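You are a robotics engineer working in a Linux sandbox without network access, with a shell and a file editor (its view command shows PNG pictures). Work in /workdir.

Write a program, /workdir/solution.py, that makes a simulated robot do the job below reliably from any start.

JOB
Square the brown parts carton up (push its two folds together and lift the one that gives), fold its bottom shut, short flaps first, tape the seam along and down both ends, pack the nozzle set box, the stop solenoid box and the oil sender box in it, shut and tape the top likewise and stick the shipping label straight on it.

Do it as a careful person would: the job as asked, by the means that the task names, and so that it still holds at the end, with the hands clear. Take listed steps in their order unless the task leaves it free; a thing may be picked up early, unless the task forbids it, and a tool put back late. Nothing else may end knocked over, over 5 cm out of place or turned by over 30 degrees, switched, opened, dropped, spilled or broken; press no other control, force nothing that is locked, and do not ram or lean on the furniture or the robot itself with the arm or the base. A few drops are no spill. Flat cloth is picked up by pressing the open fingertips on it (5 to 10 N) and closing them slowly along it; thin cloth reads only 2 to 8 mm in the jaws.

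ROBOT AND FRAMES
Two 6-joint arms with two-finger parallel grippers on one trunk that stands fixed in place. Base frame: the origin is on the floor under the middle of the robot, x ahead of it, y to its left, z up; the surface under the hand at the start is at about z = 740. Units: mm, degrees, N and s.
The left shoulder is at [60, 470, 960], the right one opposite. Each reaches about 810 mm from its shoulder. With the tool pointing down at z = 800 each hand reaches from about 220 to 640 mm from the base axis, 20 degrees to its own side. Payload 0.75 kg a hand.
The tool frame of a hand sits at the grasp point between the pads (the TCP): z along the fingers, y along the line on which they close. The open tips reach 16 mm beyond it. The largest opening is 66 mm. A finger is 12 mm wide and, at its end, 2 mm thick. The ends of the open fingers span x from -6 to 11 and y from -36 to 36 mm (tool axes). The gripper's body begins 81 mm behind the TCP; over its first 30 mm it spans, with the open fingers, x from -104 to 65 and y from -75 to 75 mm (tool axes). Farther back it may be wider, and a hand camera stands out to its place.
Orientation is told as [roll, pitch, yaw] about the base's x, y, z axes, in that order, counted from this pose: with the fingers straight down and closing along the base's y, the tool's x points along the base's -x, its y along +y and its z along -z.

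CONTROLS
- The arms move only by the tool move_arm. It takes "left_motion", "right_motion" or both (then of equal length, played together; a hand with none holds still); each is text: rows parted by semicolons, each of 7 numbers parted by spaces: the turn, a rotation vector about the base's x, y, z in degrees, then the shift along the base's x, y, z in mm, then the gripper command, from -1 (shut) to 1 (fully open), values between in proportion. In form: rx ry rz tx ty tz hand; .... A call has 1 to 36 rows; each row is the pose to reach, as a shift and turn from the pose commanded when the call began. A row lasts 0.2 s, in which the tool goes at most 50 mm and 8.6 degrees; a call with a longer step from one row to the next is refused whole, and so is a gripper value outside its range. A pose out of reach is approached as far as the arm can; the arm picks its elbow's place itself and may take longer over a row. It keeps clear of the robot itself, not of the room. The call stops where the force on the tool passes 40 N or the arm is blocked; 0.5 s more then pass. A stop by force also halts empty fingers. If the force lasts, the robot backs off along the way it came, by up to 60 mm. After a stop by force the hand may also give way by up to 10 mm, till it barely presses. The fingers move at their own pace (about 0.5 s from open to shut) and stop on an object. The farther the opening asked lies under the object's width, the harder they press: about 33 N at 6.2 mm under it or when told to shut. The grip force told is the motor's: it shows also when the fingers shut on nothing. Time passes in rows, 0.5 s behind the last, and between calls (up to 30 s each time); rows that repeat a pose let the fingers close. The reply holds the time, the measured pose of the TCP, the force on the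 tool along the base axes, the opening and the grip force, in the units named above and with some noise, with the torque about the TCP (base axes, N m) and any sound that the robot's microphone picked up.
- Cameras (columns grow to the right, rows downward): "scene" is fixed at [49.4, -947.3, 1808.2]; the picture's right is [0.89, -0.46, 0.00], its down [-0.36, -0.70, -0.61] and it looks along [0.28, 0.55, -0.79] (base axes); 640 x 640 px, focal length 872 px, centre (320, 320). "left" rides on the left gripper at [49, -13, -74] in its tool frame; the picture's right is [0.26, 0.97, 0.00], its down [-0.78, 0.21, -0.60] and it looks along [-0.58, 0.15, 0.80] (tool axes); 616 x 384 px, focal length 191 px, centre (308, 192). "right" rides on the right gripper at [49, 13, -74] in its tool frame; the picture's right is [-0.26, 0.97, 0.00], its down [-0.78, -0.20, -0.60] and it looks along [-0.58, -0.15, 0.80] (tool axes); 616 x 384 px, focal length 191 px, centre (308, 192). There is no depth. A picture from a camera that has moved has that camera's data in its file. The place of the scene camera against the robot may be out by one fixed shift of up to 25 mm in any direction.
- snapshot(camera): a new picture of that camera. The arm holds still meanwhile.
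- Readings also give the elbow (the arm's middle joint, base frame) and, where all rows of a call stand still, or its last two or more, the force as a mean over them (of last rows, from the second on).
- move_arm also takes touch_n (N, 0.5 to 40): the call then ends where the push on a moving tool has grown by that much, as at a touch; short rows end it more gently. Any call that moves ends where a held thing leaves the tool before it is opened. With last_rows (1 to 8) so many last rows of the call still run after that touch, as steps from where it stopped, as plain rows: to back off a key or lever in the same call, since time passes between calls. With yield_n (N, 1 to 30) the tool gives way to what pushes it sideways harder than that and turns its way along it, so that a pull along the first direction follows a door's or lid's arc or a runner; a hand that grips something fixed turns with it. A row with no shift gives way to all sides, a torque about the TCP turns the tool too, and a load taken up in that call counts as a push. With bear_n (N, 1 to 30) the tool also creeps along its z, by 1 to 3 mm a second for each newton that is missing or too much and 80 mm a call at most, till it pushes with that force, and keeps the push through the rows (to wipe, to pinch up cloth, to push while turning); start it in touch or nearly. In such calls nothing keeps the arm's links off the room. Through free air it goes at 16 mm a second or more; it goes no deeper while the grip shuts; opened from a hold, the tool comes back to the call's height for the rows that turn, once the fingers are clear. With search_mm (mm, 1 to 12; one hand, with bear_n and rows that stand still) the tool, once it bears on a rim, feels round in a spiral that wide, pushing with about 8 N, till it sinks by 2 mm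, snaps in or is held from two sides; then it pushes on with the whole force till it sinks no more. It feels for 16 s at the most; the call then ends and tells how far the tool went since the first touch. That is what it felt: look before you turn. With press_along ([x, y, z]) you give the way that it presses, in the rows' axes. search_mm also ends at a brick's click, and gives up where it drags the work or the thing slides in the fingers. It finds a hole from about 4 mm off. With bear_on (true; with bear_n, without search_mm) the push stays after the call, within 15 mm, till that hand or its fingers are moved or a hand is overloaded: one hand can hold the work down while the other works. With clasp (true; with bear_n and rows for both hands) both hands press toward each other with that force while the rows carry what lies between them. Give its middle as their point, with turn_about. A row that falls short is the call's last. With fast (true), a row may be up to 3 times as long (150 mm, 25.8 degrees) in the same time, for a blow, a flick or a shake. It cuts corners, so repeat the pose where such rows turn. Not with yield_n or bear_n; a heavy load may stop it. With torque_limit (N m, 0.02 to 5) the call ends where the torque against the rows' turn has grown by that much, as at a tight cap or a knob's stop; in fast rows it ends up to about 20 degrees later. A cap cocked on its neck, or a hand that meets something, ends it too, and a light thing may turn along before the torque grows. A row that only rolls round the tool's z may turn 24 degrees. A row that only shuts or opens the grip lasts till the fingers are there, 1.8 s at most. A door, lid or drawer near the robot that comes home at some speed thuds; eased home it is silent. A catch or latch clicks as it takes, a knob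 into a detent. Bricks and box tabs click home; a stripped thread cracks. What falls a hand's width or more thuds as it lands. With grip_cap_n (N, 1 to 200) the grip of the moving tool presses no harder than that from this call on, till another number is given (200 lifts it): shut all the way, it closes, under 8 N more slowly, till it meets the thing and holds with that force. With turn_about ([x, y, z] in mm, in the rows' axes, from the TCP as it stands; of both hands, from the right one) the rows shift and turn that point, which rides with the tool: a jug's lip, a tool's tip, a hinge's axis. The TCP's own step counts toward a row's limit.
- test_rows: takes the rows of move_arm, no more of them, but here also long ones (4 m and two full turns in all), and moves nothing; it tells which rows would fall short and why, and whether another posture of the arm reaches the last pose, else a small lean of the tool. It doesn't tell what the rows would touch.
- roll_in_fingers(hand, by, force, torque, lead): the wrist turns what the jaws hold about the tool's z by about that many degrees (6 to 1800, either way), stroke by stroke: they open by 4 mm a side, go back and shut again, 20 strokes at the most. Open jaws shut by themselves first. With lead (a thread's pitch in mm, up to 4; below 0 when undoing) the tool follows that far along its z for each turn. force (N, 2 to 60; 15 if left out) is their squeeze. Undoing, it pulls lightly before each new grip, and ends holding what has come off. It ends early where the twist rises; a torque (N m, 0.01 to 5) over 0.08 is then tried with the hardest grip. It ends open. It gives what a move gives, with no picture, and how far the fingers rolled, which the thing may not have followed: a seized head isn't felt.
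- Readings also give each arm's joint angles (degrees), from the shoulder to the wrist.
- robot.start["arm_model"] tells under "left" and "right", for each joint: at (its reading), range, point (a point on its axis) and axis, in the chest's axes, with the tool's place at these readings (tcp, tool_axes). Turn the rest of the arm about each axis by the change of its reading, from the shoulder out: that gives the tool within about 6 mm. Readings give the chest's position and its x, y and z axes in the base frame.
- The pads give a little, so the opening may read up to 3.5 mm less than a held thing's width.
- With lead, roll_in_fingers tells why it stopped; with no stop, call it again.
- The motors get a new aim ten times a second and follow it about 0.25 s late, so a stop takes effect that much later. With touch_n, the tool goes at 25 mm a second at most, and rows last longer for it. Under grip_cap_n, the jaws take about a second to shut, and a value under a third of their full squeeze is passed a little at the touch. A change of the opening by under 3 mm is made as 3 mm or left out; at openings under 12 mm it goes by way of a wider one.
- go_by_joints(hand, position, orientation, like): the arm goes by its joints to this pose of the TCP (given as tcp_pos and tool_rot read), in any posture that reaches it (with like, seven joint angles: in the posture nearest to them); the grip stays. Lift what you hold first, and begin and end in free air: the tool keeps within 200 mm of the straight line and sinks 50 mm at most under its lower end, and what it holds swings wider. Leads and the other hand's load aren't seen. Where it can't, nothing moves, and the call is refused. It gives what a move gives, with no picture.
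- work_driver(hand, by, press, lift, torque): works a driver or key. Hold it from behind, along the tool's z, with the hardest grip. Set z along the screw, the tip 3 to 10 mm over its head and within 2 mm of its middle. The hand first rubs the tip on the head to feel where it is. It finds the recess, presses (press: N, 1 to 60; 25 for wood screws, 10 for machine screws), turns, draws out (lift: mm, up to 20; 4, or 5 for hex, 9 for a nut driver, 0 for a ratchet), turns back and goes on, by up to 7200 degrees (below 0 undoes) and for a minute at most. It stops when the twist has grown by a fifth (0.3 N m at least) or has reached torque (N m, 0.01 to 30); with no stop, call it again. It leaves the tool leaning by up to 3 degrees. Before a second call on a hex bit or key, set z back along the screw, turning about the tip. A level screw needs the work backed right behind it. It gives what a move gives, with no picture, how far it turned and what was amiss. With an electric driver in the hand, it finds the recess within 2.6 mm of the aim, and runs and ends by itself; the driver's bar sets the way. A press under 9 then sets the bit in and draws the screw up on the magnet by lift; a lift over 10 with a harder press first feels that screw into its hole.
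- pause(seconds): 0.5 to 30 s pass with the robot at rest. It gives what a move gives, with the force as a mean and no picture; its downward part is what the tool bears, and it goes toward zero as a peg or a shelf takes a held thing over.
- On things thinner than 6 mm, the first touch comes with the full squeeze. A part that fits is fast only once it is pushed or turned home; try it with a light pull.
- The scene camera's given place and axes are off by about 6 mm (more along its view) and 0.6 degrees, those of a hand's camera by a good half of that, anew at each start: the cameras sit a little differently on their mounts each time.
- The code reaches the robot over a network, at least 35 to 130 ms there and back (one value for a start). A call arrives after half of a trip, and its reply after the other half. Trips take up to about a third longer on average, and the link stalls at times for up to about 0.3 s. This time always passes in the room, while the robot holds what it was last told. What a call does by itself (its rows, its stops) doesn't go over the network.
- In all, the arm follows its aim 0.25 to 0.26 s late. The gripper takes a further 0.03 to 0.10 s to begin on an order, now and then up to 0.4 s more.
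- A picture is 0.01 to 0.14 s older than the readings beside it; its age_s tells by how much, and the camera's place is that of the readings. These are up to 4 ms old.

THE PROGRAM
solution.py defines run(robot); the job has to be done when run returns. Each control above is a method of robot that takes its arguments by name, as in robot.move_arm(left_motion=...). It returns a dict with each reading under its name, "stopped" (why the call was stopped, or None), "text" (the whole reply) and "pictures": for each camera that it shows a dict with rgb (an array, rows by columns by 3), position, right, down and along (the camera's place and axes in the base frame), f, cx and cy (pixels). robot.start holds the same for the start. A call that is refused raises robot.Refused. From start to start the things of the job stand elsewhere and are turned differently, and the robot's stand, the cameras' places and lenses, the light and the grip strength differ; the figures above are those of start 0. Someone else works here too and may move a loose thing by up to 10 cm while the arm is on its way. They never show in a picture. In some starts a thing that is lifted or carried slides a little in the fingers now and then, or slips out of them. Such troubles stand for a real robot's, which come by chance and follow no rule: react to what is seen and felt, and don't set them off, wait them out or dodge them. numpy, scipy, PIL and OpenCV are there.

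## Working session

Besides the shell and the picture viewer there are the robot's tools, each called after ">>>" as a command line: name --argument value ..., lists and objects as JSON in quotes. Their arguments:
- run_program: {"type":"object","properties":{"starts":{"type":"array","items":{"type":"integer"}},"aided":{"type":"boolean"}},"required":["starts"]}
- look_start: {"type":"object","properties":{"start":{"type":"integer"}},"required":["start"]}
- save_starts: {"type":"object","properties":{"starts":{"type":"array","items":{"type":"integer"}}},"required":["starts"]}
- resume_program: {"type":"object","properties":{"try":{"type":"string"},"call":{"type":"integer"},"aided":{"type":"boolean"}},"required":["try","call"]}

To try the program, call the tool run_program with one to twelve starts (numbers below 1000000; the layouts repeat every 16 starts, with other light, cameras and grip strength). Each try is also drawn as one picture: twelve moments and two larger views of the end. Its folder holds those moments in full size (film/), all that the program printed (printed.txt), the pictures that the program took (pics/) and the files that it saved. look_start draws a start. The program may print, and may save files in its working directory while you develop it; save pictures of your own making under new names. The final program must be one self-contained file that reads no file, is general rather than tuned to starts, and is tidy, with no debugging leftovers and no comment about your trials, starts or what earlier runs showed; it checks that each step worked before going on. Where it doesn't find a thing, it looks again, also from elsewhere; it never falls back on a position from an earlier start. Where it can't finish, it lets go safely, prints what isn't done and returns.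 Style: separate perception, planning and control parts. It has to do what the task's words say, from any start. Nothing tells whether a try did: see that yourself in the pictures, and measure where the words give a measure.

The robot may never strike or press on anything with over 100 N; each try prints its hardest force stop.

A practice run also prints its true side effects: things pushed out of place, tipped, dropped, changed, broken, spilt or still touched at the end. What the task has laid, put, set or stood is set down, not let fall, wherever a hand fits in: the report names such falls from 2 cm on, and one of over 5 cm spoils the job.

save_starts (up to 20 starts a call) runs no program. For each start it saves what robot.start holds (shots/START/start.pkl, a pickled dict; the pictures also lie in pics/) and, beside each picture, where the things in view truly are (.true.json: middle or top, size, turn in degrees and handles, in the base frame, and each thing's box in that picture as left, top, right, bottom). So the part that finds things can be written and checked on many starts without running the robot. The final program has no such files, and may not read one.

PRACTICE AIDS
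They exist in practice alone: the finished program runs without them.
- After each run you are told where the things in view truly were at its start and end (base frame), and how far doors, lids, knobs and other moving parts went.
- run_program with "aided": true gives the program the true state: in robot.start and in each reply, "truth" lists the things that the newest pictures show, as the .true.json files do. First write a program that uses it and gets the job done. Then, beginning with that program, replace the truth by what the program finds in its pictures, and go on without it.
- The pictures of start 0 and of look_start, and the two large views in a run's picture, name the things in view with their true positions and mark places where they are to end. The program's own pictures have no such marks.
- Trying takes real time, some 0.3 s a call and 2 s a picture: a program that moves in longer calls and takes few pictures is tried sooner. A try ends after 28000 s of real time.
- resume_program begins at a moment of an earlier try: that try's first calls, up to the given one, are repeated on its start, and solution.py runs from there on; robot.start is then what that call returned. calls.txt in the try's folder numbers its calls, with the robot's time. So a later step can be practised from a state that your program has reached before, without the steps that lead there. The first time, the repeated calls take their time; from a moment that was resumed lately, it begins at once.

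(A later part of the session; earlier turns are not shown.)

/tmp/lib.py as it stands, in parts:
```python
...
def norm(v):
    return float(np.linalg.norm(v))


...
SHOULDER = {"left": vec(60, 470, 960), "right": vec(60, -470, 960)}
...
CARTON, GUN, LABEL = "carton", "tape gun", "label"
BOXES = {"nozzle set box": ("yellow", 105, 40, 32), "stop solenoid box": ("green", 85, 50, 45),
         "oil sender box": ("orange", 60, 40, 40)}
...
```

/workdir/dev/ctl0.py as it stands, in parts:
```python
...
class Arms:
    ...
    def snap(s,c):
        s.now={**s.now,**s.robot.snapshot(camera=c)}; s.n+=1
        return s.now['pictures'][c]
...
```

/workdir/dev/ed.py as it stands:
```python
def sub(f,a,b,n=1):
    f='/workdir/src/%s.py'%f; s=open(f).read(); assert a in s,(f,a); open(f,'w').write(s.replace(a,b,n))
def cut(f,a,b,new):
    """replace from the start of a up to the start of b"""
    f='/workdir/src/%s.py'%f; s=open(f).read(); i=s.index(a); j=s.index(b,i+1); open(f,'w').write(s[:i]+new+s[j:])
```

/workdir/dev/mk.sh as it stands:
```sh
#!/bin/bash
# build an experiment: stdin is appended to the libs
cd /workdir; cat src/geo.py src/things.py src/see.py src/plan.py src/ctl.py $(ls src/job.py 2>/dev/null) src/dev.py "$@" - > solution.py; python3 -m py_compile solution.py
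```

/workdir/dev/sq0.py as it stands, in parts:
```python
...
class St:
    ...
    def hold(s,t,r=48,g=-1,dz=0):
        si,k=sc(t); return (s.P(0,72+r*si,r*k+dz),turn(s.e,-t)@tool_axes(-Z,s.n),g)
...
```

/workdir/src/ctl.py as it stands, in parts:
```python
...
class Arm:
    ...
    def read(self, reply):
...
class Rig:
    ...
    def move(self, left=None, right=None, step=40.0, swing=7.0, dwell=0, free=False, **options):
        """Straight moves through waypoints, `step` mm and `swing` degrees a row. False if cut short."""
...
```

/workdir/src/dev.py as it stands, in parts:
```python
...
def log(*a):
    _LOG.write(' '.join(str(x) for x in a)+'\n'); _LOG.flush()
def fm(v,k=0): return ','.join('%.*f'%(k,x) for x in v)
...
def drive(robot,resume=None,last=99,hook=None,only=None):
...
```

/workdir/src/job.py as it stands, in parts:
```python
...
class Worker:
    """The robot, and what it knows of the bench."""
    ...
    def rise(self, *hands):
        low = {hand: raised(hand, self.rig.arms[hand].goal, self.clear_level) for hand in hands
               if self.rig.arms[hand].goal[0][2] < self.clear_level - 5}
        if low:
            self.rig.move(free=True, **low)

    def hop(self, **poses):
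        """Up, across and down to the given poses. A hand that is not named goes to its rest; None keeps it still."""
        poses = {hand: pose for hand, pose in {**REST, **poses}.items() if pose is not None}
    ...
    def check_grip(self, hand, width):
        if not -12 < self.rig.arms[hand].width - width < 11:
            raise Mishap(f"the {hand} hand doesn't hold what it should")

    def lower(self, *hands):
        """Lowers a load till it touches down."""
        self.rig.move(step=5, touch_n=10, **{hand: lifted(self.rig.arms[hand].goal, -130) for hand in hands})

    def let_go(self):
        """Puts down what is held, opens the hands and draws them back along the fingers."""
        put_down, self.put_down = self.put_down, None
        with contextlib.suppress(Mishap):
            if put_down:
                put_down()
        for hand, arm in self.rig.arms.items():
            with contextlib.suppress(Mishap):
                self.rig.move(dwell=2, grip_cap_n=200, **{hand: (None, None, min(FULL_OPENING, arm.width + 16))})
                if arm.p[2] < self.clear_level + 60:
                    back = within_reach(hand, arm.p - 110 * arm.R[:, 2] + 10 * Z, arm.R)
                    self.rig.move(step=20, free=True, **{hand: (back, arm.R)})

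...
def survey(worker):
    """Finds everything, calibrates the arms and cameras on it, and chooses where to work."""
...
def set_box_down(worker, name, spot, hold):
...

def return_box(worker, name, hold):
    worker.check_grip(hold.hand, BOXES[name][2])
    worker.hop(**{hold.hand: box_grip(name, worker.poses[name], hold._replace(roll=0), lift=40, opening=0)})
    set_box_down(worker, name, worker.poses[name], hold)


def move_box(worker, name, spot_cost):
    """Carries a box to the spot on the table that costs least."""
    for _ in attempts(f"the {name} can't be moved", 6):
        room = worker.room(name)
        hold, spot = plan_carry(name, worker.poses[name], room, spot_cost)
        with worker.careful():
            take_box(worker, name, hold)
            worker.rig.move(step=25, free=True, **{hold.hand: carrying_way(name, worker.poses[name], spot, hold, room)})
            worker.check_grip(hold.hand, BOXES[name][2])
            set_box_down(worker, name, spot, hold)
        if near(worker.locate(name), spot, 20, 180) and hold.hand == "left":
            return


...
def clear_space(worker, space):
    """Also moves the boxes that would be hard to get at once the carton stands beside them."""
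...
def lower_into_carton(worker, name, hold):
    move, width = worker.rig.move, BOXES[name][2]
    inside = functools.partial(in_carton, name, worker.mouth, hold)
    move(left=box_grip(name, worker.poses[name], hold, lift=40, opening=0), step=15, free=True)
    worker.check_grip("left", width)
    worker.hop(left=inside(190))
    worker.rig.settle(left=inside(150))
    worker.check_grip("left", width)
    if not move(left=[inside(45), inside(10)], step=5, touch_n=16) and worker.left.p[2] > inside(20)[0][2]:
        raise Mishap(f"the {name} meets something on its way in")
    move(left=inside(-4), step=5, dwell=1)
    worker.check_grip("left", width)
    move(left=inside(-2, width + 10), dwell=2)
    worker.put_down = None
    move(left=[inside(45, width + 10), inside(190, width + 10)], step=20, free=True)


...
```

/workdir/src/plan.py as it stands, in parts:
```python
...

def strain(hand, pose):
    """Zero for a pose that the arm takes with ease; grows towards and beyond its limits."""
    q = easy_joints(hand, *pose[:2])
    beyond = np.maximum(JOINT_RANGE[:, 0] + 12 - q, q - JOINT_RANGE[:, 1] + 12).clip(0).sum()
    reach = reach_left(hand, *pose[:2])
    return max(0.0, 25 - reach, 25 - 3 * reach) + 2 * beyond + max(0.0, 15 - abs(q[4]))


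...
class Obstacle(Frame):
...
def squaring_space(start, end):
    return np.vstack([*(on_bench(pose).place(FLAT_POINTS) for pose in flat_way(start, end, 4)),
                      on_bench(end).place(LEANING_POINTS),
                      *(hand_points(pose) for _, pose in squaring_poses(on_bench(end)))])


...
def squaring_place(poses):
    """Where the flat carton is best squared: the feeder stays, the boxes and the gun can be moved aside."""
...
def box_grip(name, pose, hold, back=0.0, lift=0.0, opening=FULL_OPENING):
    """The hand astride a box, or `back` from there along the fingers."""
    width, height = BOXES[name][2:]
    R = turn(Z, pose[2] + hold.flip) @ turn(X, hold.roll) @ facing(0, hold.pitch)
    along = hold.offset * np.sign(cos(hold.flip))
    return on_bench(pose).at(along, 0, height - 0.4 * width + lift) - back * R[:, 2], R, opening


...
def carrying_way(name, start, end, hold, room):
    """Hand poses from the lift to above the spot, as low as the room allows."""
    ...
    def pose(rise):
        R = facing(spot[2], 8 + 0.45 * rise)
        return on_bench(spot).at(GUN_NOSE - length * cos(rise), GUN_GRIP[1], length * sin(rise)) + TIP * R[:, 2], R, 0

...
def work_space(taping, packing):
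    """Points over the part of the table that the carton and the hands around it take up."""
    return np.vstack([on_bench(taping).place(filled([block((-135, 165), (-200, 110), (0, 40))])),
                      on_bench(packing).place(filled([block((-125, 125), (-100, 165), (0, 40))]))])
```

```bash
cd /workdir && cut -c1-250 runs/142_start46/log.txt; ls runs/142_start46/pics
```

```text
== ck1 @20 t=13.1 two
#24 glance stop left 534,32,160 err 2,6,0
#28 take_box stop l/0/-30/0/-17 w50
0 p 548,26,768 e -2,-0,-9 F 1,-1,-7 q 46,58,53,-19,44,-143 [-0.07, 0.03, 0.0] 25.3 0.0
1 p 549,26,781 e -1,-0,-8 F 2,-1,-7 q 46,57,53,-19,45,-143 [-0.1, -0.14, -0.03] 26.5 0.0
2 p 549,26,794 e -1,-0,-7 F 2,-3,-6 q 46,56,53,-18,46,-143 [-0.12, -0.14, -0.05] 27.7 0.0
3 p 549,27,804 e -1,1,-9 F 3,-3,-7 q 46,55,52,-18,48,-144 [-0.03, -0.11, -0.01] 28.9 0.0
4 p 550,25,820 e -1,-1,-5 F 8,-9,-5 q 46,53,53,-17,49,-145 [0.15, 0.05, 0.04] 30.1 0.0
5 p 548,26,828 e -2,0,-9 F -0,-0,-7 q 46,53,52,-17,50,-145 [-0.07, -0.18, -0.02] 31.3 0.0
6 p 549,27,839 e -2,1,-10 F -1,0,-8 q 46,52,52,-17,51,-146 [-0.08, -0.11, -0.01] 32.5 0.0
7 p 549,27,851 e -2,1,-10 F -0,0,-6 q 46,51,51,-16,53,-146 [-0.12, -0.15, -0.05] 33.7 0.0
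8 p 549,27,865 e -1,1,-8 F -1,1,-7 q 46,51,49,-16,55,-147 [-0.08, -0.13, -0.04] 34.9 0.0
t: 34.9
left_tcp_pos: [540.4, 29.7, 877.2]
left_tool_rot: [2.8, 27.6, 163.9]
left_ft_force: [-1.0, 1.4, -6.9]
left_moment: [-0.08, -0.13, -0.04]
left_gripper_width: 49.7
left_finger_force: 29.3
left_joint angles: [45.8, 50.7, 0.0, 48.9, -13.1, 55.4, -145.9]
left_elbow: [247.9, 276.8, 1104.0]
right_tcp_pos: [304.3, -402.9, 1026.0]
right_tool_rot: [-2.6, -1.6, 0.2]
right_ft_force: [-2.2, -0.8, -0.4]
right_moment: [0.05, -0.02, -0.01]
right_gripper_width: 66.0
right_finger_force: 0.2
right_joint angles: [17.7, -20.1, 0.0, 117.2, -3.0, 82.3, 17.8]
right_elbow: [15.0, -484.1, 1262.1]
left joints allow a turn about the tool's z of: [20.0, -320.0]
chest position: [-0.0, 0.2, 960.1]
chest axes: [[1.0, 0.0, -0.0001], [0.0, 1.0, 0.0], [0.0001, 0.0, 1.0]]
== ck2 @41 t=34.9 END
024_right.json
024_right.png
028_left.json
028_left.png
029_scene.json
029_scene.png
034_scene.json
034_scene.png
035_left.json
035_left.png
046_scene.json
046_scene.png
047_right.json
047_right.png
```

```bash
cd /workdir && python3 - <<'EOF'
exec(open('/workdir/dev/ed.py').read())
sub('plan','''def strain(hand, pose):''','''def lifting_step(hand, pose):
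    """The farther out a load is, the more slowly the shoulder can raise it."""
    return float(np.interp(norm((pose[0] - SHOULDER[hand])[:2]), (570, 650), (25, 4)))


def strain(hand, pose):''')
sub('job','''        if low:
            self.rig.move(free=True, **low)

    def hop(''','''        if low:
            step = min(map(lifting_step, low, low.values())) if self.put_down else 40
            self.rig.move(step=step, free=True, **low)

    def hop(''')
sub('job','''        put_down, self.put_down = self.put_down, None
        with contextlib.suppress(Mishap):
            if put_down:
                put_down()
''','''        with contextlib.suppress(Mishap):
            if self.put_down:
                self.put_down()
        self.put_down = None
''')
cut('job','def return_box(','def move_box(','''def lift_box(worker, hand, pose):
    worker.rig.move(step=min(15, lifting_step(hand, pose)), free=True, **{hand: pose})


def return_box(worker, name, hold):
    """Takes a box back to where it was picked up, or failing that lowers it where it is."""
    worker.check_grip(hold.hand, BOXES[name][2])
    try:
        worker.hop(**{hold.hand: box_grip(name, worker.poses[name], hold._replace(roll=0), lift=40, opening=0)})
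        set_box_down(worker, name, worker.poses[name], hold)
    except Mishap:
        worker.lower(hold.hand)


''')
sub('job','''            worker.rig.move(step=25, free=True, **{hold.hand: carrying_way(name, worker.poses[name], spot, hold, room)})
''','''            way = carrying_way(name, worker.poses[name], spot, hold, room)
            lift_box(worker, hold.hand, way[0])
            worker.rig.move(step=25, free=True, **{hold.hand: way[1:]})
''')
sub('job','''    move(left=box_grip(name, worker.poses[name], hold, lift=40, opening=0), step=15, free=True)
''','''    lift_box(worker, "left", box_grip(name, worker.poses[name], hold, lift=40, opening=0))
''')
EOF
dev/mk.sh <<'EOF'
def two(w):
    place=squaring_place(w.poses); start=w.poses[CARTON]
    f0=lift_box
    def lb(w,hand,pose):
        a=w.rig.arms[hand]; t=w.rig.reply['t']; z=a.p[2]; f0(w,hand,pose)
        log('lift lever %d from %d to %d of %d in %.1f'%(norm((pose[0]-SHOULDER[hand])[:2]),z,a.p[2],pose[0][2],w.rig.reply['t']-t),fm(a.force))
    globals()['lift_box']=lb
    clear_space(w, np.vstack([squaring_space(start, place), work_space(w.taping_place, w.packing_place)]))
def run(robot):
    import glob
    drive(robot,only=[survey,two]) if 0 else None
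    w=Worker(robot); survey(w); two(w)
EOF
```

```text
(no output)
```

>>> run_program --starts '[46,37]' --aided true

```text
start 46: the program ran to its end; ended at 114 s after 79 calls; force stops 0; side effects: none; picture: runs/143_start46/film.png
truly, at the start (base frame, mm): brown parts carton middle [485.0, -197.0, 742.0], turned -71.0 degrees; nozzle set box middle [360.0, -23.0, 756.0], turned -163.0 degrees; brown parts carton inside top [443.0, -212.0, 813.0], turned -71.0 degrees; stop solenoid box middle [532.0, 26.0, 762.0], turned -20.0 degrees; oil sender box middle [333.0, 110.0, 760.0], turned -141.0 degrees; shipping label middle [432.0, 165.0, 815.0], turned -108.0 degrees; label feeder middle [463.0, 155.0, 777.0], turned -108.0 degrees; brown parts carton left bottom flap middle [397.0, -196.0, 748.0], turned to 0.0 degrees (shut 90.0, open 0.0); brown parts carton front bottom flap middle [404.0, -226.0, 742.0], turned to 0.0 degrees (shut 90.0, open 0.0); brown parts carton left wall middle [475.0, -169.0, 748.0], turned to 2.0 degrees (shut 90.0, open 0.0); brown parts carton back bottom flap middle [450.0, -358.0, 751.0], turned to 0.0 degrees (shut 90.0, open 0.0); brown parts carton right bottom flap middle [464.0, -385.0, 744.0], turned to -0.0 degrees (shut 90.0, open 0.0); brown parts carton back wall middle [532.0, -329.0, 751.0], turned to 178.0 degrees (shut 90.0, open 0.0); brown parts carton left top flap middle [553.0, -141.0, 748.0], turned to 0.0 degrees (shut 90.0, open 0.0); brown parts carton front top flap middle [567.0, -168.0, 742.0], turned to 0.0 degrees (shut 90.0, open 0.0); brown parts carton right wall middle [542.0, -358.0, 744.0], turned to 2.0 degrees (shut 90.0, open 0.0)
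truly, at the end (base frame, mm): nozzle set box middle [400.0, 295.0, 756.0], turned 179.0 degrees; brown parts carton inside top [443.0, -212.0, 813.0], turned -71.0 degrees; stop solenoid box middle [579.0, 268.0, 762.0], turned 0.0 degrees; oil sender box middle [310.0, 237.0, 760.0], turned -135.0 degrees; shipping label middle [432.0, 165.0, 815.0], turned -108.0 degrees; label feeder middle [463.0, 155.0, 777.0], turned -108.0 degrees; brown parts carton left bottom flap middle [397.0, -196.0, 748.0], turned to 0.0 degrees (shut 90.0, open 0.0); brown parts carton left wall middle [475.0, -169.0, 748.0], turned to 2.0 degrees (shut 90.0, open 0.0); brown parts carton left top flap middle [553.0, -141.0, 748.0], turned to 0.0 degrees (shut 90.0, open 0.0); brown parts carton front bottom flap middle [404.0, -226.0, 742.0], turned to 0.0 degrees (shut 90.0, open 0.0); brown parts carton front top flap middle [567.0, -168.0, 742.0], turned to 0.0 degrees (shut 90.0, open 0.0)
truly, parts that move: brown parts carton left bottom flap turns from 90 (shut) to 0 (open) degrees: 0 at the start, 0 to 0 on the way, 0 at the end; brown parts carton front bottom flap turns from 90 (shut) to 0 (open) degrees: 0 at the start, 0 to 0 on the way, 0 at the end; brown parts carton left wall turns from 90 (shut) to 0 (open) degrees: 2 at the start, 2 to 2 on the way, 2 at the end; brown parts carton back bottom flap turns from 90 (shut) to 0 (open) degrees: 0 at the start, 0 to 0 on the way, 0 at the end; brown parts carton right bottom flap turns from 90 (shut) to 0 (open) degrees: -0 at the start, -0 to -0 on the way, -0 at the end; brown parts carton back wall turns from 90 (shut) to 0 (open) degrees: 178 at the start, 178 to 178 on the way, 178 at the end; brown parts carton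 left top flap turns from 90 (shut) to 0 (open) degrees: 0 at the start, 0 to 0 on the way, 0 at the end; brown parts carton front top flap turns from 90 (shut) to 0 (open) degrees: 0 at the start, 0 to 0 on the way, 0 at the end

start 37: the program ran to its end; ended at 111 s after 78 calls; force stops 0; side effects: none; picture: runs/143_start37/film.png
truly, at the start (base frame, mm): brown parts carton middle [382.0, -45.0, 742.0], turned -88.0 degrees; nozzle set box middle [345.0, 104.0, 756.0], turned -179.0 degrees; brown parts carton inside top [338.0, -47.0, 813.0], turned -88.0 degrees; stop solenoid box middle [615.0, 76.0, 762.0], turned -102.0 degrees; oil sender box middle [303.0, 340.0, 760.0], turned 41.0 degrees; shipping label middle [485.0, 244.0, 815.0], turned -80.0 degrees; brown parts carton back bottom flap middle [301.0, -188.0, 751.0], turned to 0.0 degrees (shut 90.0, open 0.0); brown parts carton back wall middle [388.0, -185.0, 751.0], turned to 178.0 degrees (shut 90.0, open 0.0); brown parts carton front bottom flap middle [296.0, -48.0, 742.0], turned to 0.0 degrees (shut 90.0, open 0.0); brown parts carton left bottom flap middle [299.0, -18.0, 748.0], turned to 0.0 degrees (shut 90.0, open 0.0); brown parts carton left wall middle [381.0, -15.0, 748.0], turned to 2.0 degrees (shut 90.0, open 0.0); brown parts carton back top flap middle [474.0, -182.0, 751.0], turned to 0.0 degrees (shut 90.0, open 0.0); label feeder middle [517.0, 250.0, 777.0], turned -80.0 degrees; brown parts carton front top flap middle [469.0, -42.0, 742.0], turned to 0.0 degrees (shut 90.0, open 0.0); brown parts carton left top flap middle [464.0, -12.0, 748.0], turned to 0.0 degrees (shut 90.0, open 0.0); blue tape gun middle [450.0, -396.0, 769.0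], turned -1.0 degrees
truly, at the end (base frame, mm): brown parts carton middle [382.0, -45.0, 742.0], turned -88.0 degrees; nozzle set box middle [341.0, 237.0, 756.0], turned -179.0 degrees; brown parts carton inside top [338.0, -47.0, 813.0], turned -88.0 degrees; stop solenoid box middle [547.0, 123.0, 762.0], turned -92.0 degrees; oil sender box middle [303.0, 340.0, 760.0], turned 41.0 degrees; shipping label middle [485.0, 244.0, 815.0], turned -80.0 degrees; label feeder middle [517.0, 250.0, 777.0], turned -80.0 degrees; brown parts carton front top flap middle [469.0, -42.0, 742.0], turned to 0.0 degrees (shut 90.0, open 0.0); brown parts carton left top flap middle [464.0, -12.0, 748.0], turned to 0.0 degrees (shut 90.0, open 0.0); brown parts carton back top flap middle [474.0, -182.0, 751.0], turned to 0.0 degrees (shut 90.0, open 0.0); brown parts carton left wall middle [381.0, -15.0, 748.0], turned to 2.0 degrees (shut 90.0, open 0.0); brown parts carton back wall middle [388.0, -185.0, 751.0], turned to 178.0 degrees (shut 90.0, open 0.0); brown parts carton left bottom flap middle [299.0, -18.0, 748.0], turned to 0.0 degrees (shut 90.0, open 0.0); brown parts carton front bottom flap middle [296.0, -48.0, 742.0], turned to 0.0 degrees (shut 90.0, open 0.0); brown parts carton back bottom flap middle [301.0, -188.0, 751.0], turned to 0.0 degrees (shut 90.0, open 0.0); leaflet middle [773.0, -207.0, 873.0], turned -86.0 degrees
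truly, parts that move: brown parts carton back bottom flap turns from 90 (shut) to 0 (open) degrees: 0 at the start, 0 to 0 on the way, 0 at the end; brown parts carton back wall turns from 90 (shut) to 0 (open) degrees: 178 at the start, 178 to 178 on the way, 178 at the end; brown parts carton front bottom flap turns from 90 (shut) to 0 (open) degrees: 0 at the start, 0 to 0 on the way, 0 at the end; brown parts carton left bottom flap turns from 90 (shut) to 0 (open) degrees: 0 at the start, 0 to 0 on the way, 0 at the end; brown parts carton left wall turns from 90 (shut) to 0 (open) degrees: 2 at the start, 2 to 2 on the way, 2 at the end; brown parts carton back top flap turns from 90 (shut) to 0 (open) degrees: 0 at the start, 0 to 0 on the way, 0 at the end; brown parts carton front top flap turns from 90 (shut) to 0 (open) degrees: 0 at the start, 0 to 0 on the way, 0 at the end; brown parts carton left top flap turns from 90 (shut) to 0 (open) degrees: 0 at the start, 0 to 0 on the way, 0 at the end
```

```bash
cd /workdir && cut -c1-200 runs/143_start46/log.txt runs/143_start37/log.txt | grep -v glance
```

```text
#20 plan_carry oil 333,115,40 to 310,240,45
#29 take_box oil l/0/0/0/0 w39
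lift lever 448 from 763 to 786 of 786 in 1.0 -0,0,-4
#40 locate oil 310,238,47 err -0,1,2
#40 plan_carry stop 533,31,160 to 580,270,-180
#48 take_box stop l/0/-30/0/-17 w50
lift lever 661 from 764 to 854 of 865 in 5.7 0,0,-7
#59 locate stop 580,270,179 err 1,2,-1
#59 plan_carry nozzle 361,-20,17 to 400,300,0
#68 take_box nozzle l/0/15/0/0 w40
lift lever 574 from 756 to 853 of 856 in 2.0 -1,0,-6
#79 locate nozzle 402,296,178 err 2,1,-1
#20 plan_carry nozzle 346,105,1 to 340,240,0
#28 take_box nozzle l/0/0/0/0 w40
lift lever 462 from 756 to 778 of 778 in 1.1 0,-0,-5
#39 locate nozzle 344,237,1 err 3,-0,-0
#39 plan_carry stop 617,77,78 to 400,360,90
#48 take_box stop l/194/30/18/17 w57
  MISHAP#48 a hand has run into something < lb:2747 lift_box:1936
  HIT#49 stopped in row 19 (left hand): the arm was blocked; the commanded pose is now the measured one l p579,82,790 F1,0,-2 q29,62,41,25,63,-67
  MISHAP#49 a hand has run into something < hop:1777 rise:1769
  HIT#50 stopped in row 5 (left hand): the arm was blocked; the commanded pose is now the measured one l p565,92,776 F4,-2,-2 q29,62,43,24,65,-66
  IKWARN#50 left [ 29.  69.  41.  27.  61. -74.] 20
  STOP#51 stopped in row 5 (left hand): the force on the tool changed by as much []
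#60 locate stop 565,102,87 err 2,-1,-0
#60 plan_carry stop 565,102,87 to 550,120,90
#67 take_box stop l/0/-15/-9/0 w52
lift lever 618 from 765 to 780 of 787 in 1.0 -11,7,-3
#78 locate stop 549,122,88 err 2,-1,0
```

```bash
cd /workdir && dev/mk.sh <<'EOF'
def run(robot): drive(robot)
EOF
cat > dev/brief.sh <<'EOF'
#!/bin/bash
cd /workdir; for d in $(ls -d runs/$1_start* | sort -t t -k3 -n); do echo "--- ${d##*start} $(tail -1 $d/log.txt | cut -c1-60) $(grep '^# true' $d/log.txt)"; grep -E "MISHAP|HIT|UNFIN|thud|is_taped False|Traceback|snap.*snap|NOT SEEN|tilt|right hand\): the held" $d/log.txt | cut -c1-${2:-150}; done
EOF
chmod +x dev/brief.sh
```

```text
(no output)
```

>>> run_program --starts '[53,54,55,56,57,58]' --aided true

```text
start 53: the program ran to its end; ended at 1035 s after 639 calls; force stops 0; side effects: none; picture: runs/144_start53/film.png
truly, at the start (base frame, mm): brown parts carton middle [382.0, -45.0, 742.0], turned -88.0 degrees; nozzle set box middle [345.0, 104.0, 756.0], turned -179.0 degrees; brown parts carton inside top [338.0, -46.0, 813.0], turned -88.0 degrees; stop solenoid box middle [615.0, 76.0, 762.0], turned -102.0 degrees; oil sender box middle [302.0, 340.0, 760.0], turned 41.0 degrees; shipping label middle [485.0, 245.0, 815.0], turned -80.0 degrees; label feeder middle [517.0, 250.0, 777.0], turned -80.0 degrees; brown parts carton back bottom flap middle [301.0, -188.0, 751.0], turned to 0.0 degrees (shut 90.0, open 0.0); brown parts carton back wall middle [388.0, -185.0, 751.0], turned to 178.0 degrees (shut 90.0, open 0.0); brown parts carton front bottom flap middle [296.0, -48.0, 742.0], turned to 0.0 degrees (shut 90.0, open 0.0); brown parts carton left bottom flap middle [299.0, -18.0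, 748.0], turned to 0.0 degrees (shut 90.0, open 0.0); brown parts carton right bottom flap middle [306.0, -218.0, 744.0], turned to -0.0 degrees (shut 90.0, open 0.0); brown parts carton left wall middle [381.0, -15.0, 748.0], turned to 2.0 degrees (shut 90.0, open 0.0); brown parts carton right wall middle [389.0, -215.0, 744.0], turned to 2.0 degrees (shut 90.0, open 0.0); brown parts carton back top flap middle [474.0, -181.0, 751.0], turned to 0.0 degrees (shut 90.0, open 0.0); brown parts carton front top flap middle [469.0, -42.0, 742.0], turned to 0.0 degrees (shut 90.0, open 0.0)
truly, at the end (base frame, mm): brown parts carton middle [385.0, -1.0, 792.0], turned -20.0 degrees; shipping label middle [375.0, -35.0, 845.0], turned -109.0 degrees; blue tape gun middle [455.0, -392.0, 769.0], turned -4.0 degrees; label feeder middle [517.0, 250.0, 777.0], turned -80.0 degrees; brown parts carton back top flap middle [354.0, -105.0, 843.0], turned to 89.9 degrees (shut 90.0, open 0.0); brown parts carton back wall middle [342.0, -138.0, 792.0], turned to 92.6 degrees (shut 90.0, open 0.0); brown parts carton right top flap middle [425.0, -94.0, 839.0], turned to 90.0 degrees (shut 90.0, open 0.0); brown parts carton left top flap middle [302.0, -46.0, 839.0], turned to 90.0 degrees (shut 90.0, open 0.0); brown parts carton right wall middle [459.0, -105.0, 792.0], turned to 87.4 degrees (shut 90.0, open 0.0); brown parts carton front top flap middle [373.0, -35.0, 843.0], turned to 90.3 degrees (shut 90.0, open 0.0); brown parts carton left wall middle [268.0, -35.0, 792.0], turned to 87.4 degrees (shut 90.0, open 0.0)
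truly, parts that move: brown parts carton back bottom flap turns from 90 (shut) to 0 (open) degrees: 0 at the start, -0.8 to 90.5 on the way, 90 at the end; brown parts carton back wall turns from 90 (shut) to 0 (open) degrees: 178 at the start, 45 to 178 on the way, 92.6 at the end; brown parts carton front bottom flap turns from 90 (shut) to 0 (open) degrees: 0 at the start, -0.4 to 90.5 on the way, 90.1 at the end; brown parts carton left bottom flap turns from 90 (shut) to 0 (open) degrees: 0 at the start, 0 to 172 on the way, 89.7 at the end; brown parts carton right bottom flap turns from 90 (shut) to 0 (open) degrees: -0 at the start, -0 to 172 on the way, 89.7 at the end; brown parts carton left wall turns from 90 (shut) to 0 (open) degrees: 2 at the start, 2 to 135 on the way, 87.4 at the end; brown parts carton right wall turns from 90 (shut) to 0 (open) degrees: 2 at the start, 2 to 135 on the way, 87.4 at the end; brown parts carton back top flap turns from 90 (shut) to 0 (open) degrees: 0 at the start, -114.2 to 90.3 on the way, 89.9 at the end

start 54: the program ran to its end; ended at 1327 s after 735 calls; force stops 0; side effects: none; picture: runs/144_start54/film.png
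truly, at the start (base frame, mm): brown parts carton middle [398.0, -123.0, 742.0], turned -105.0 degrees; nozzle set box middle [276.0, 141.0, 756.0], turned 88.0 degrees; brown parts carton inside top [355.0, -111.0, 813.0], turned -105.0 degrees; stop solenoid box middle [433.0, 67.0, 762.0], turned 175.0 degrees; oil sender box middle [362.0, 153.0, 760.0], turned -84.0 degrees; shipping label middle [473.0, 214.0, 815.0], turned -125.0 degrees; brown parts carton left bottom flap middle [326.0, -73.0, 748.0], turned to 0.0 degrees (shut 90.0, open 0.0); brown parts carton front bottom flap middle [314.0, -101.0, 742.0], turned to 0.0 degrees (shut 90.0, open 0.0); brown parts carton left wall middle [405.0, -94.0, 748.0], turned to 2.0 degrees (shut 90.0, open 0.0); brown parts carton back bottom flap middle [278.0, -236.0, 751.0], turned to 0.0 degrees (shut 90.0, open 0.0); brown parts carton back wall middle [361.0, -258.0, 751.0], turned to 178.0 degrees (shut 90.0, open 0.0); brown parts carton left top flap middle [485.0, -115.0, 748.0], turned to 0.0 degrees (shut 90.0, open 0.0); brown parts carton front top flap middle [481.0, -145.0, 742.0], turned to 0.0 degrees (shut 90.0, open 0.0); label feeder middle [500.0, 195.0, 777.0], turned -125.0 degrees; brown parts carton back top flap middle [445.0, -281.0, 751.0], turned to 0.0 degrees (shut 90.0, open 0.0); leaflet middle [718.0, -92.0, 873.0], turned -96.0 degrees
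truly, at the end (base frame, mm): brown parts carton middle [387.0, 0.0, 792.0], turned -21.0 degrees; shipping label middle [373.0, -30.0, 845.0], turned -112.0 degrees; blue tape gun middle [450.0, -502.0, 769.0], turned -21.0 degrees; brown parts carton back top flap middle [346.0, -100.0, 843.0], turned to 89.9 degrees (shut 90.0, open 0.0); brown parts carton back wall middle [334.0, -134.0, 792.0], turned to 88.9 degrees (shut 90.0, open 0.0); label feeder middle [500.0, 195.0, 777.0], turned -125.0 degrees; brown parts carton right top flap middle [423.0, -89.0, 839.0], turned to 90.0 degrees (shut 90.0, open 0.0); brown parts carton left top flap middle [298.0, -44.0, 839.0], turned to 90.0 degrees (shut 90.0, open 0.0); brown parts carton right wall middle [456.0, -103.0, 792.0], turned to 91.1 degrees (shut 90.0, open 0.0); brown parts carton front top flap middle [374.0, -33.0, 843.0], turned to 90.4 degrees (shut 90.0, open 0.0); brown parts carton left wall middle [265.0, -31.0, 792.0], turned to 91.1 degrees (shut 90.0, open 0.0)
truly, parts that move: brown parts carton left bottom flap turns from 90 (shut) to 0 (open) degrees: 0 at the start, 0 to 172 on the way, 89.8 at the end; brown parts carton front bottom flap turns from 90 (shut) to 0 (open) degrees: 0 at the start, 0 to 90.9 on the way, 90.1 at the end; brown parts carton left wall turns from 90 (shut) to 0 (open) degrees: 2 at the start, 2 to 135 on the way, 91.1 at the end; brown parts carton back bottom flap turns from 90 (shut) to 0 (open) degrees: 0 at the start, 0 to 90.8 on the way, 90.1 at the end; brown parts carton back wall turns from 90 (shut) to 0 (open) degrees: 178 at the start, 45 to 178 on the way, 88.9 at the end; brown parts carton left top flap turns from 90 (shut) to 0 (open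) degrees: 0 at the start, 0 to 133.7 on the way, 90 at the end; brown parts carton front top flap turns from 90 (shut) to 0 (open) degrees: 0 at the start, -118.7 to 90.9 on the way, 90.4 at the end; brown parts carton back top flap turns from 90 (shut) to 0 (open) degrees: 0 at the start, -116.7 to 90.3 on the way, 89.9 at the end

start 55: the program ran to its end; ended at 931 s after 562 calls; force stops 0; side effects: none; picture: runs/144_start55/film.png
truly, at the start (base frame, mm): brown parts carton middle [354.0, -90.0, 742.0], turned -110.0 degrees; nozzle set box middle [349.0, 327.0, 756.0], turned -24.0 degrees; brown parts carton inside top [312.0, -75.0, 813.0], turned -110.0 degrees; stop solenoid box middle [309.0, 153.0, 762.0], turned -165.0 degrees; oil sender box middle [450.0, 103.0, 760.0], turned -131.0 degrees; shipping label middle [478.0, 259.0, 815.0], turned -107.0 degrees; label feeder middle [510.0, 249.0, 777.0], turned -107.0 degrees; brown parts carton left wall middle [365.0, -62.0, 748.0], turned to 2.0 degrees (shut 90.0, open 0.0); brown parts carton back wall middle [307.0, -222.0, 751.0], turned to 178.0 degrees (shut 90.0, open 0.0); brown parts carton left bottom flap middle [287.0, -34.0, 748.0], turned to 0.0 degrees (shut 90.0, open 0.0); brown parts carton front bottom flap middle [273.0, -61.0, 742.0], turned to 0.0 degrees (shut 90.0, open 0.0); brown parts carton back bottom flap middle [226.0, -193.0, 751.0], turned to 0.0 degrees (shut 90.0, open 0.0); brown parts carton left top flap middle [442.0, -89.0, 748.0], turned to 0.0 degrees (shut 90.0, open 0.0); brown parts carton front top flap middle [436.0, -119.0, 742.0], turned to 0.0 degrees (shut 90.0, open 0.0); brown parts carton back top flap middle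 [389.0, -251.0, 751.0], turned to 0.0 degrees (shut 90.0, open 0.0); blue tape gun middle [451.0, -397.0, 769.0], turned 9.0 degrees
truly, at the end (base frame, mm): brown parts carton middle [384.0, -2.0, 792.0], turned -19.0 degrees; shipping label middle [370.0, -36.0, 845.0], turned -111.0 degrees; blue tape gun middle [449.0, -391.0, 769.0], turned 19.0 degrees; label feeder middle [510.0, 249.0, 777.0], turned -107.0 degrees; brown parts carton back top flap middle [346.0, -104.0, 843.0], turned to 90.0 degrees (shut 90.0, open 0.0); brown parts carton back wall middle [335.0, -137.0, 792.0], turned to 88.9 degrees (shut 90.0, open 0.0); brown parts carton right top flap middle [422.0, -91.0, 839.0], turned to 90.0 degrees (shut 90.0, open 0.0); brown parts carton left top flap middle [297.0, -49.0, 839.0], turned to 90.0 degrees (shut 90.0, open 0.0); brown parts carton right wall middle [456.0, -103.0, 792.0], turned to 91.1 degrees (shut 90.0, open 0.0); brown parts carton front top flap middle [372.0, -36.0, 843.0], turned to 90.3 degrees (shut 90.0, open 0.0); brown parts carton left wall middle [263.0, -37.0, 792.0], turned to 91.1 degrees (shut 90.0, open 0.0)
truly, parts that move: brown parts carton left wall turns from 90 (shut) to 0 (open) degrees: 2 at the start, 2 to 135 on the way, 91.1 at the end; brown parts carton back wall turns from 90 (shut) to 0 (open) degrees: 178 at the start, 45 to 178 on the way, 88.9 at the end; brown parts carton left bottom flap turns from 90 (shut) to 0 (open) degrees: 0 at the start, 0 to 172 on the way, 89.7 at the end; brown parts carton front bottom flap turns from 90 (shut) to 0 (open) degrees: 0 at the start, 0 to 90.7 on the way, 90.1 at the end; brown parts carton back bottom flap turns from 90 (shut) to 0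 (open) degrees: 0 at the start, 0 to 90.7 on the way, 90 at the end; brown parts carton left top flap turns from 90 (shut) to 0 (open) degrees: 0 at the start, 0 to 134.4 on the way, 90 at the end; brown parts carton front top flap turns from 90 (shut) to 0 (open) degrees: 0 at the start, -115.5 to 90.9 on the way, 90.3 at the end; brown parts carton back top flap turns from 90 (shut) to 0 (open) degrees: 0 at the start, -114.7 to 90.3 on the way, 90 at the end

start 56: the program ran to its end; ended at 861 s after 525 calls; force stops 0; side effects: none; picture: runs/144_start56/film.png
truly, at the start (base frame, mm): brown parts carton middle [405.0, -137.0, 742.0], turned -68.0 degrees; nozzle set box middle [410.0, 57.0, 756.0], turned 6.0 degrees; brown parts carton inside top [363.0, -153.0, 813.0], turned -68.0 degrees; stop solenoid box middle [544.0, 20.0, 762.0], turned -85.0 degrees; oil sender box middle [438.0, 201.0, 760.0], turned -141.0 degrees; shipping label middle [554.0, 155.0, 815.0], turned -80.0 degrees; brown parts carton left bottom flap middle [317.0, -140.0, 748.0], turned to 0.0 degrees (shut 90.0, open 0.0); brown parts carton front bottom flap middle [324.0, -169.0, 742.0], turned to 0.0 degrees (shut 90.0, open 0.0); brown parts carton left wall middle [393.0, -109.0, 748.0], turned to 2.0 degrees (shut 90.0, open 0.0); brown parts carton back bottom flap middle [377.0, -299.0, 751.0], turned to 0.0 degrees (shut 90.0, open 0.0); brown parts carton back wall middle [457.0, -266.0, 751.0], turned to 178.0 degrees (shut 90.0, open 0.0); brown parts carton left top flap middle [470.0, -78.0, 748.0], turned to 0.0 degrees (shut 90.0, open 0.0); label feeder middle [586.0, 161.0, 777.0], turned -80.0 degrees; brown parts carton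 front top flap middle [485.0, -104.0, 742.0], turned to 0.0 degrees (shut 90.0, open 0.0); brown parts carton right bottom flap middle [392.0, -325.0, 744.0], turned to -0.0 degrees (shut 90.0, open 0.0); brown parts carton right wall middle [468.0, -294.0, 744.0], turned to 2.0 degrees (shut 90.0, open 0.0)
truly, at the end (base frame, mm): brown parts carton middle [383.0, 3.0, 792.0], turned -17.0 degrees; shipping label middle [373.0, -33.0, 845.0], turned -107.0 degrees; blue tape gun middle [478.0, -506.0, 769.0], turned 9.0 degrees; brown parts carton back top flap middle [352.0, -101.0, 843.0], turned to 90.0 degrees (shut 90.0, open 0.0); brown parts carton back wall middle [341.0, -135.0, 792.0], turned to 89.9 degrees (shut 90.0, open 0.0); brown parts carton right top flap middle [426.0, -85.0, 839.0], turned to 90.0 degrees (shut 90.0, open 0.0); brown parts carton front top flap middle [373.0, -32.0, 843.0], turned to 90.3 degrees (shut 90.0, open 0.0); brown parts carton right wall middle [460.0, -95.0, 792.0], turned to 90.1 degrees (shut 90.0, open 0.0); label feeder middle [586.0, 161.0, 777.0], turned -80.0 degrees
truly, parts that move: brown parts carton left bottom flap turns from 90 (shut) to 0 (open) degrees: 0 at the start, 0 to 172 on the way, 89.8 at the end; brown parts carton front bottom flap turns from 90 (shut) to 0 (open) degrees: 0 at the start, -0.5 to 90.8 on the way, 90.1 at the end; brown parts carton left wall turns from 90 (shut) to 0 (open) degrees: 2 at the start, 2 to 135 on the way, 90.1 at the end; brown parts carton back bottom flap turns from 90 (shut) to 0 (open) degrees: 0 at the start, -0.9 to 90.8 on the way, 90.2 at the end; brown parts carton back wall turns from 90 (shut) to 0 (open) degrees: 178 at the start, 45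 to 178 on the way, 89.9 at the end; brown parts carton left top flap turns from 90 (shut) to 0 (open) degrees: 0 at the start, 0 to 131.2 on the way, 90 at the end; brown parts carton front top flap turns from 90 (shut) to 0 (open) degrees: 0 at the start, -112.2 to 90.4 on the way, 90.3 at the end; brown parts carton right bottom flap turns from 90 (shut) to 0 (open) degrees: -0 at the start, -0 to 172 on the way, 89.8 at the end

start 57: the program ran to its end; ended at 1247 s after 699 calls; force stops 0; side effects: none; picture: runs/144_start57/film.png
truly, at the start (base frame, mm): brown parts carton middle [313.0, -139.0, 742.0], turned -71.0 degrees; nozzle set box middle [322.0, 168.0, 756.0], turned -15.0 degrees; brown parts carton inside top [271.0, -153.0, 813.0], turned -71.0 degrees; stop solenoid box middle [381.0, 261.0, 762.0], turned -81.0 degrees; oil sender box middle [416.0, 75.0, 760.0], turned -97.0 degrees; shipping label middle [530.0, 179.0, 815.0], turned -70.0 degrees; brown parts carton left wall middle [303.0, -111.0, 748.0], turned to 2.0 degrees (shut 90.0, open 0.0); brown parts carton left top flap middle [381.0, -84.0, 748.0], turned to 0.0 degrees (shut 90.0, open 0.0); brown parts carton front top flap middle [395.0, -111.0, 742.0], turned to 0.0 degrees (shut 90.0, open 0.0); brown parts carton left bottom flap middle [225.0, -137.0, 748.0], turned to 0.0 degrees (shut 90.0, open 0.0); brown parts carton front bottom flap middle [232.0, -167.0, 742.0], turned to 0.0 degrees (shut 90.0, open 0.0); brown parts carton back wall middle [359.0, -271.0, 751.0], turned to 178.0 degrees (shut 90.0, open 0.0); brown parts carton back top flap middle [440.0, -243.0, 751.0], turned to 0.0 degrees (shut 90.0, open 0.0); brown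 parts carton back bottom flap middle [277.0, -299.0, 751.0], turned to 0.0 degrees (shut 90.0, open 0.0); brown parts carton right wall middle [368.0, -300.0, 744.0], turned to 2.0 degrees (shut 90.0, open 0.0); label feeder middle [561.0, 190.0, 777.0], turned -70.0 degrees
truly, at the end (base frame, mm): brown parts carton middle [318.0, 25.0, 792.0], turned -22.0 degrees; shipping label middle [309.0, -13.0, 845.0], turned -112.0 degrees; blue tape gun middle [477.0, -487.0, 769.0], turned -15.0 degrees; brown parts carton back top flap middle [282.0, -76.0, 844.0], turned to 89.1 degrees (shut 90.0, open 0.0); brown parts carton back wall middle [269.0, -110.0, 792.0], turned to 92.2 degrees (shut 90.0, open 0.0); brown parts carton front top flap middle [305.0, -8.0, 843.0], turned to 90.1 degrees (shut 90.0, open 0.0); brown parts carton right top flap middle [354.0, -68.0, 839.0], turned to 89.8 degrees (shut 90.0, open 0.0); label feeder middle [561.0, 190.0, 777.0], turned -70.0 degrees; brown parts carton right wall middle [388.0, -81.0, 792.0], turned to 87.8 degrees (shut 90.0, open 0.0)
truly, parts that move: brown parts carton left wall turns from 90 (shut) to 0 (open) degrees: 2 at the start, 2 to 135 on the way, 87.8 at the end; brown parts carton left top flap turns from 90 (shut) to 0 (open) degrees: 0 at the start, 0 to 134.1 on the way, 89.8 at the end; brown parts carton front top flap turns from 90 (shut) to 0 (open) degrees: 0 at the start, -112.3 to 90.7 on the way, 90.1 at the end; brown parts carton left bottom flap turns from 90 (shut) to 0 (open) degrees: 0 at the start, 0 to 172 on the way, 89.7 at the end; brown parts carton front bottom flap turns from 90 (shut) to 0 (open) degrees: 0 at the start, 0 to 90.6 on the way, 90.1 at the end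; brown parts carton back wall turns from 90 (shut) to 0 (open) degrees: 178 at the start, 45 to 178 on the way, 92.2 at the end; brown parts carton back top flap turns from 90 (shut) to 0 (open) degrees: 0 at the start, -116.4 to 90.3 on the way, 89.1 at the end; brown parts carton back bottom flap turns from 90 (shut) to 0 (open) degrees: 0 at the start, 0 to 90.6 on the way, 90 at the end

start 58: the program ran to its end; ended at 969 s after 600 calls; force stops 1, the hardest at 42 N; side effects: none; picture: runs/144_start58/film.png
truly, at the start (base frame, mm): brown parts carton middle [415.0, -198.0, 742.0], turned -91.0 degrees; nozzle set box middle [314.0, 136.0, 756.0], turned -58.0 degrees; brown parts carton inside top [370.0, -197.0, 813.0], turned -91.0 degrees; stop solenoid box middle [366.0, 9.0, 762.0], turned 155.0 degrees; oil sender box middle [564.0, -2.0, 760.0], turned 101.0 degrees; shipping label middle [488.0, 113.0, 815.0], turned -56.0 degrees; label feeder middle [516.0, 132.0, 777.0], turned -56.0 degrees; brown parts carton left bottom flap middle [333.0, -166.0, 748.0], turned to 0.0 degrees (shut 90.0, open 0.0); brown parts carton front bottom flap middle [328.0, -196.0, 742.0], turned to 0.0 degrees (shut 90.0, open 0.0); brown parts carton left wall middle [415.0, -168.0, 748.0], turned to 2.0 degrees (shut 90.0, open 0.0); brown parts carton back bottom flap middle [326.0, -336.0, 751.0], turned to 0.0 degrees (shut 90.0, open 0.0); brown parts carton left top flap middle [498.0, -169.0, 748.0], turned to 0.0 degrees (shut 90.0, open 0.0); brown parts carton back wall middle [412.0, -338.0, 751.0], turned to 178.0 degrees (shut 90.0, open 0.0); brown parts carton right bottom flap middle [329.0, -366.0, 744.0],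 turned to -0.0 degrees (shut 90.0, open 0.0); brown parts carton front top flap middle [501.0, -199.0, 742.0], turned to 0.0 degrees (shut 90.0, open 0.0); brown parts carton right wall middle [412.0, -368.0, 744.0], turned to 2.0 degrees (shut 90.0, open 0.0)
truly, at the end (base frame, mm): brown parts carton middle [392.0, 5.0, 792.0], turned -22.0 degrees; shipping label middle [378.0, -30.0, 845.0], turned -114.0 degrees; blue tape gun middle [447.0, -537.0, 769.0], turned -1.0 degrees; brown parts carton back top flap middle [357.0, -97.0, 843.0], turned to 90.0 degrees (shut 90.0, open 0.0); brown parts carton back wall middle [343.0, -130.0, 792.0], turned to 92.7 degrees (shut 90.0, open 0.0); label feeder middle [516.0, 132.0, 777.0], turned -55.0 degrees; brown parts carton right top flap middle [428.0, -89.0, 839.0], turned to 90.0 degrees (shut 90.0, open 0.0); brown parts carton front top flap middle [378.0, -28.0, 843.0], turned to 90.4 degrees (shut 90.0, open 0.0); brown parts carton right wall middle [462.0, -101.0, 792.0], turned to 87.3 degrees (shut 90.0, open 0.0)
truly, parts that move: brown parts carton left bottom flap turns from 90 (shut) to 0 (open) degrees: 0 at the start, 0 to 172 on the way, 89.7 at the end; brown parts carton front bottom flap turns from 90 (shut) to 0 (open) degrees: 0 at the start, 0 to 90.6 on the way, 90.1 at the end; brown parts carton left wall turns from 90 (shut) to 0 (open) degrees: 2 at the start, 2 to 135 on the way, 87.3 at the end; brown parts carton back bottom flap turns from 90 (shut) to 0 (open) degrees: 0 at the start, 0 to 90.6 on the way, 90 at the end; brown parts carton left top flap turns from 90 (shut) to 0 (open) degrees: 0 at the start, 0 to 133.8 on the way, 90 at the end; brown parts carton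 back wall turns from 90 (shut) to 0 (open) degrees: 178 at the start, 45 to 178 on the way, 92.7 at the end; brown parts carton right bottom flap turns from 90 (shut) to 0 (open) degrees: -0 at the start, -0 to 172 on the way, 89.7 at the end; brown parts carton front top flap turns from 90 (shut) to 0 (open) degrees: 0 at the start, -111.6 to 90.4 on the way, 90.4 at the end
```

```bash
cd /workdir && dev/brief.sh 144
```

```text
--- 53 == ck17 @639 t=1035.2 END # true -2,35,0 y1 t0
  MISHAP#49 a hand has run into something < move_box:1957 lift_box:1936
  HIT#50 stopped in row 17 (left hand): the arm was blocked; the commanded pose is now the measured one l p581,84,785 F3,-2,-3 q29,62,41,25,62,-68
  MISHAP#50 a hand has run into something < hop:1777 rise:1769
  HIT#51 stopped in row 6 (left hand): the arm was blocked; the commanded pose is now the measured one l p566,91,775 F0,0,1 q29,62,43,25,65,-67
  MISHAP#353 the left hand doesn't hold what it should < lower_into_carton:2427 check_grip:1786
  MISHAP#353 the left hand doesn't hold what it should < return_box:1941 check_grip:1786
  STOP#432 stopped in row 10 (right hand): the held thing left the tool; the comm []
  MISHAP#432 the right hand doesn't hold what it should < take_gun:2294 check_grip:1786
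  MISHAP#432 the right hand doesn't hold what it should < lay_gun:2001 check_grip:1786
--- 54 == ck17 @735 t=1326.9 END # true -7,37,0 y-1 t0
  MISHAP#29 the left hand doesn't hold what it should < take_box:1922 check_grip:1786
  MISHAP#453 the left hand doesn't hold what it should < lower_into_carton:2424 check_grip:1786
  MISHAP#453 the left hand doesn't hold what it should < return_box:1941 check_grip:1786
  STOP#634 stopped in row 8 (right hand): the held thing left the tool; the comma []
  MISHAP#634 the right hand doesn't hold what it should < set_gun_down:1992 check_grip:1786
  MISHAP#634 the right hand doesn't hold what it should < put_gun_down:2370 check_grip:1786
  STOP#635 stopped in row 1 (right hand): the held thing left the tool; the comma []
--- 55 == ck17 @562 t=930.8 END # true -4,34,0 y-2 t0
--- 56 == ck17 @525 t=860.9 END # true -1,35,0 y0 t0
--- 57 == ck17 @699 t=1247.2 END # true 3,34,0 y-0 t0
  STOP#355 stopped in row 4 (right hand): the held thing left the tool; the comma []
  SND#428 snap, rip, snap
--- 58 == ck17 @600 t=969.1 END # true -4,36,0 y-2 t0
  MISHAP#122 a hand has run into something < square_carton:2132 crack_open:2086
  HIT#123 stopped in row 5 (right hand): the force on the tool passed its limit at 42 N (the readings are from after the l p381,-52,745 F-1,3,8 q54,55
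```

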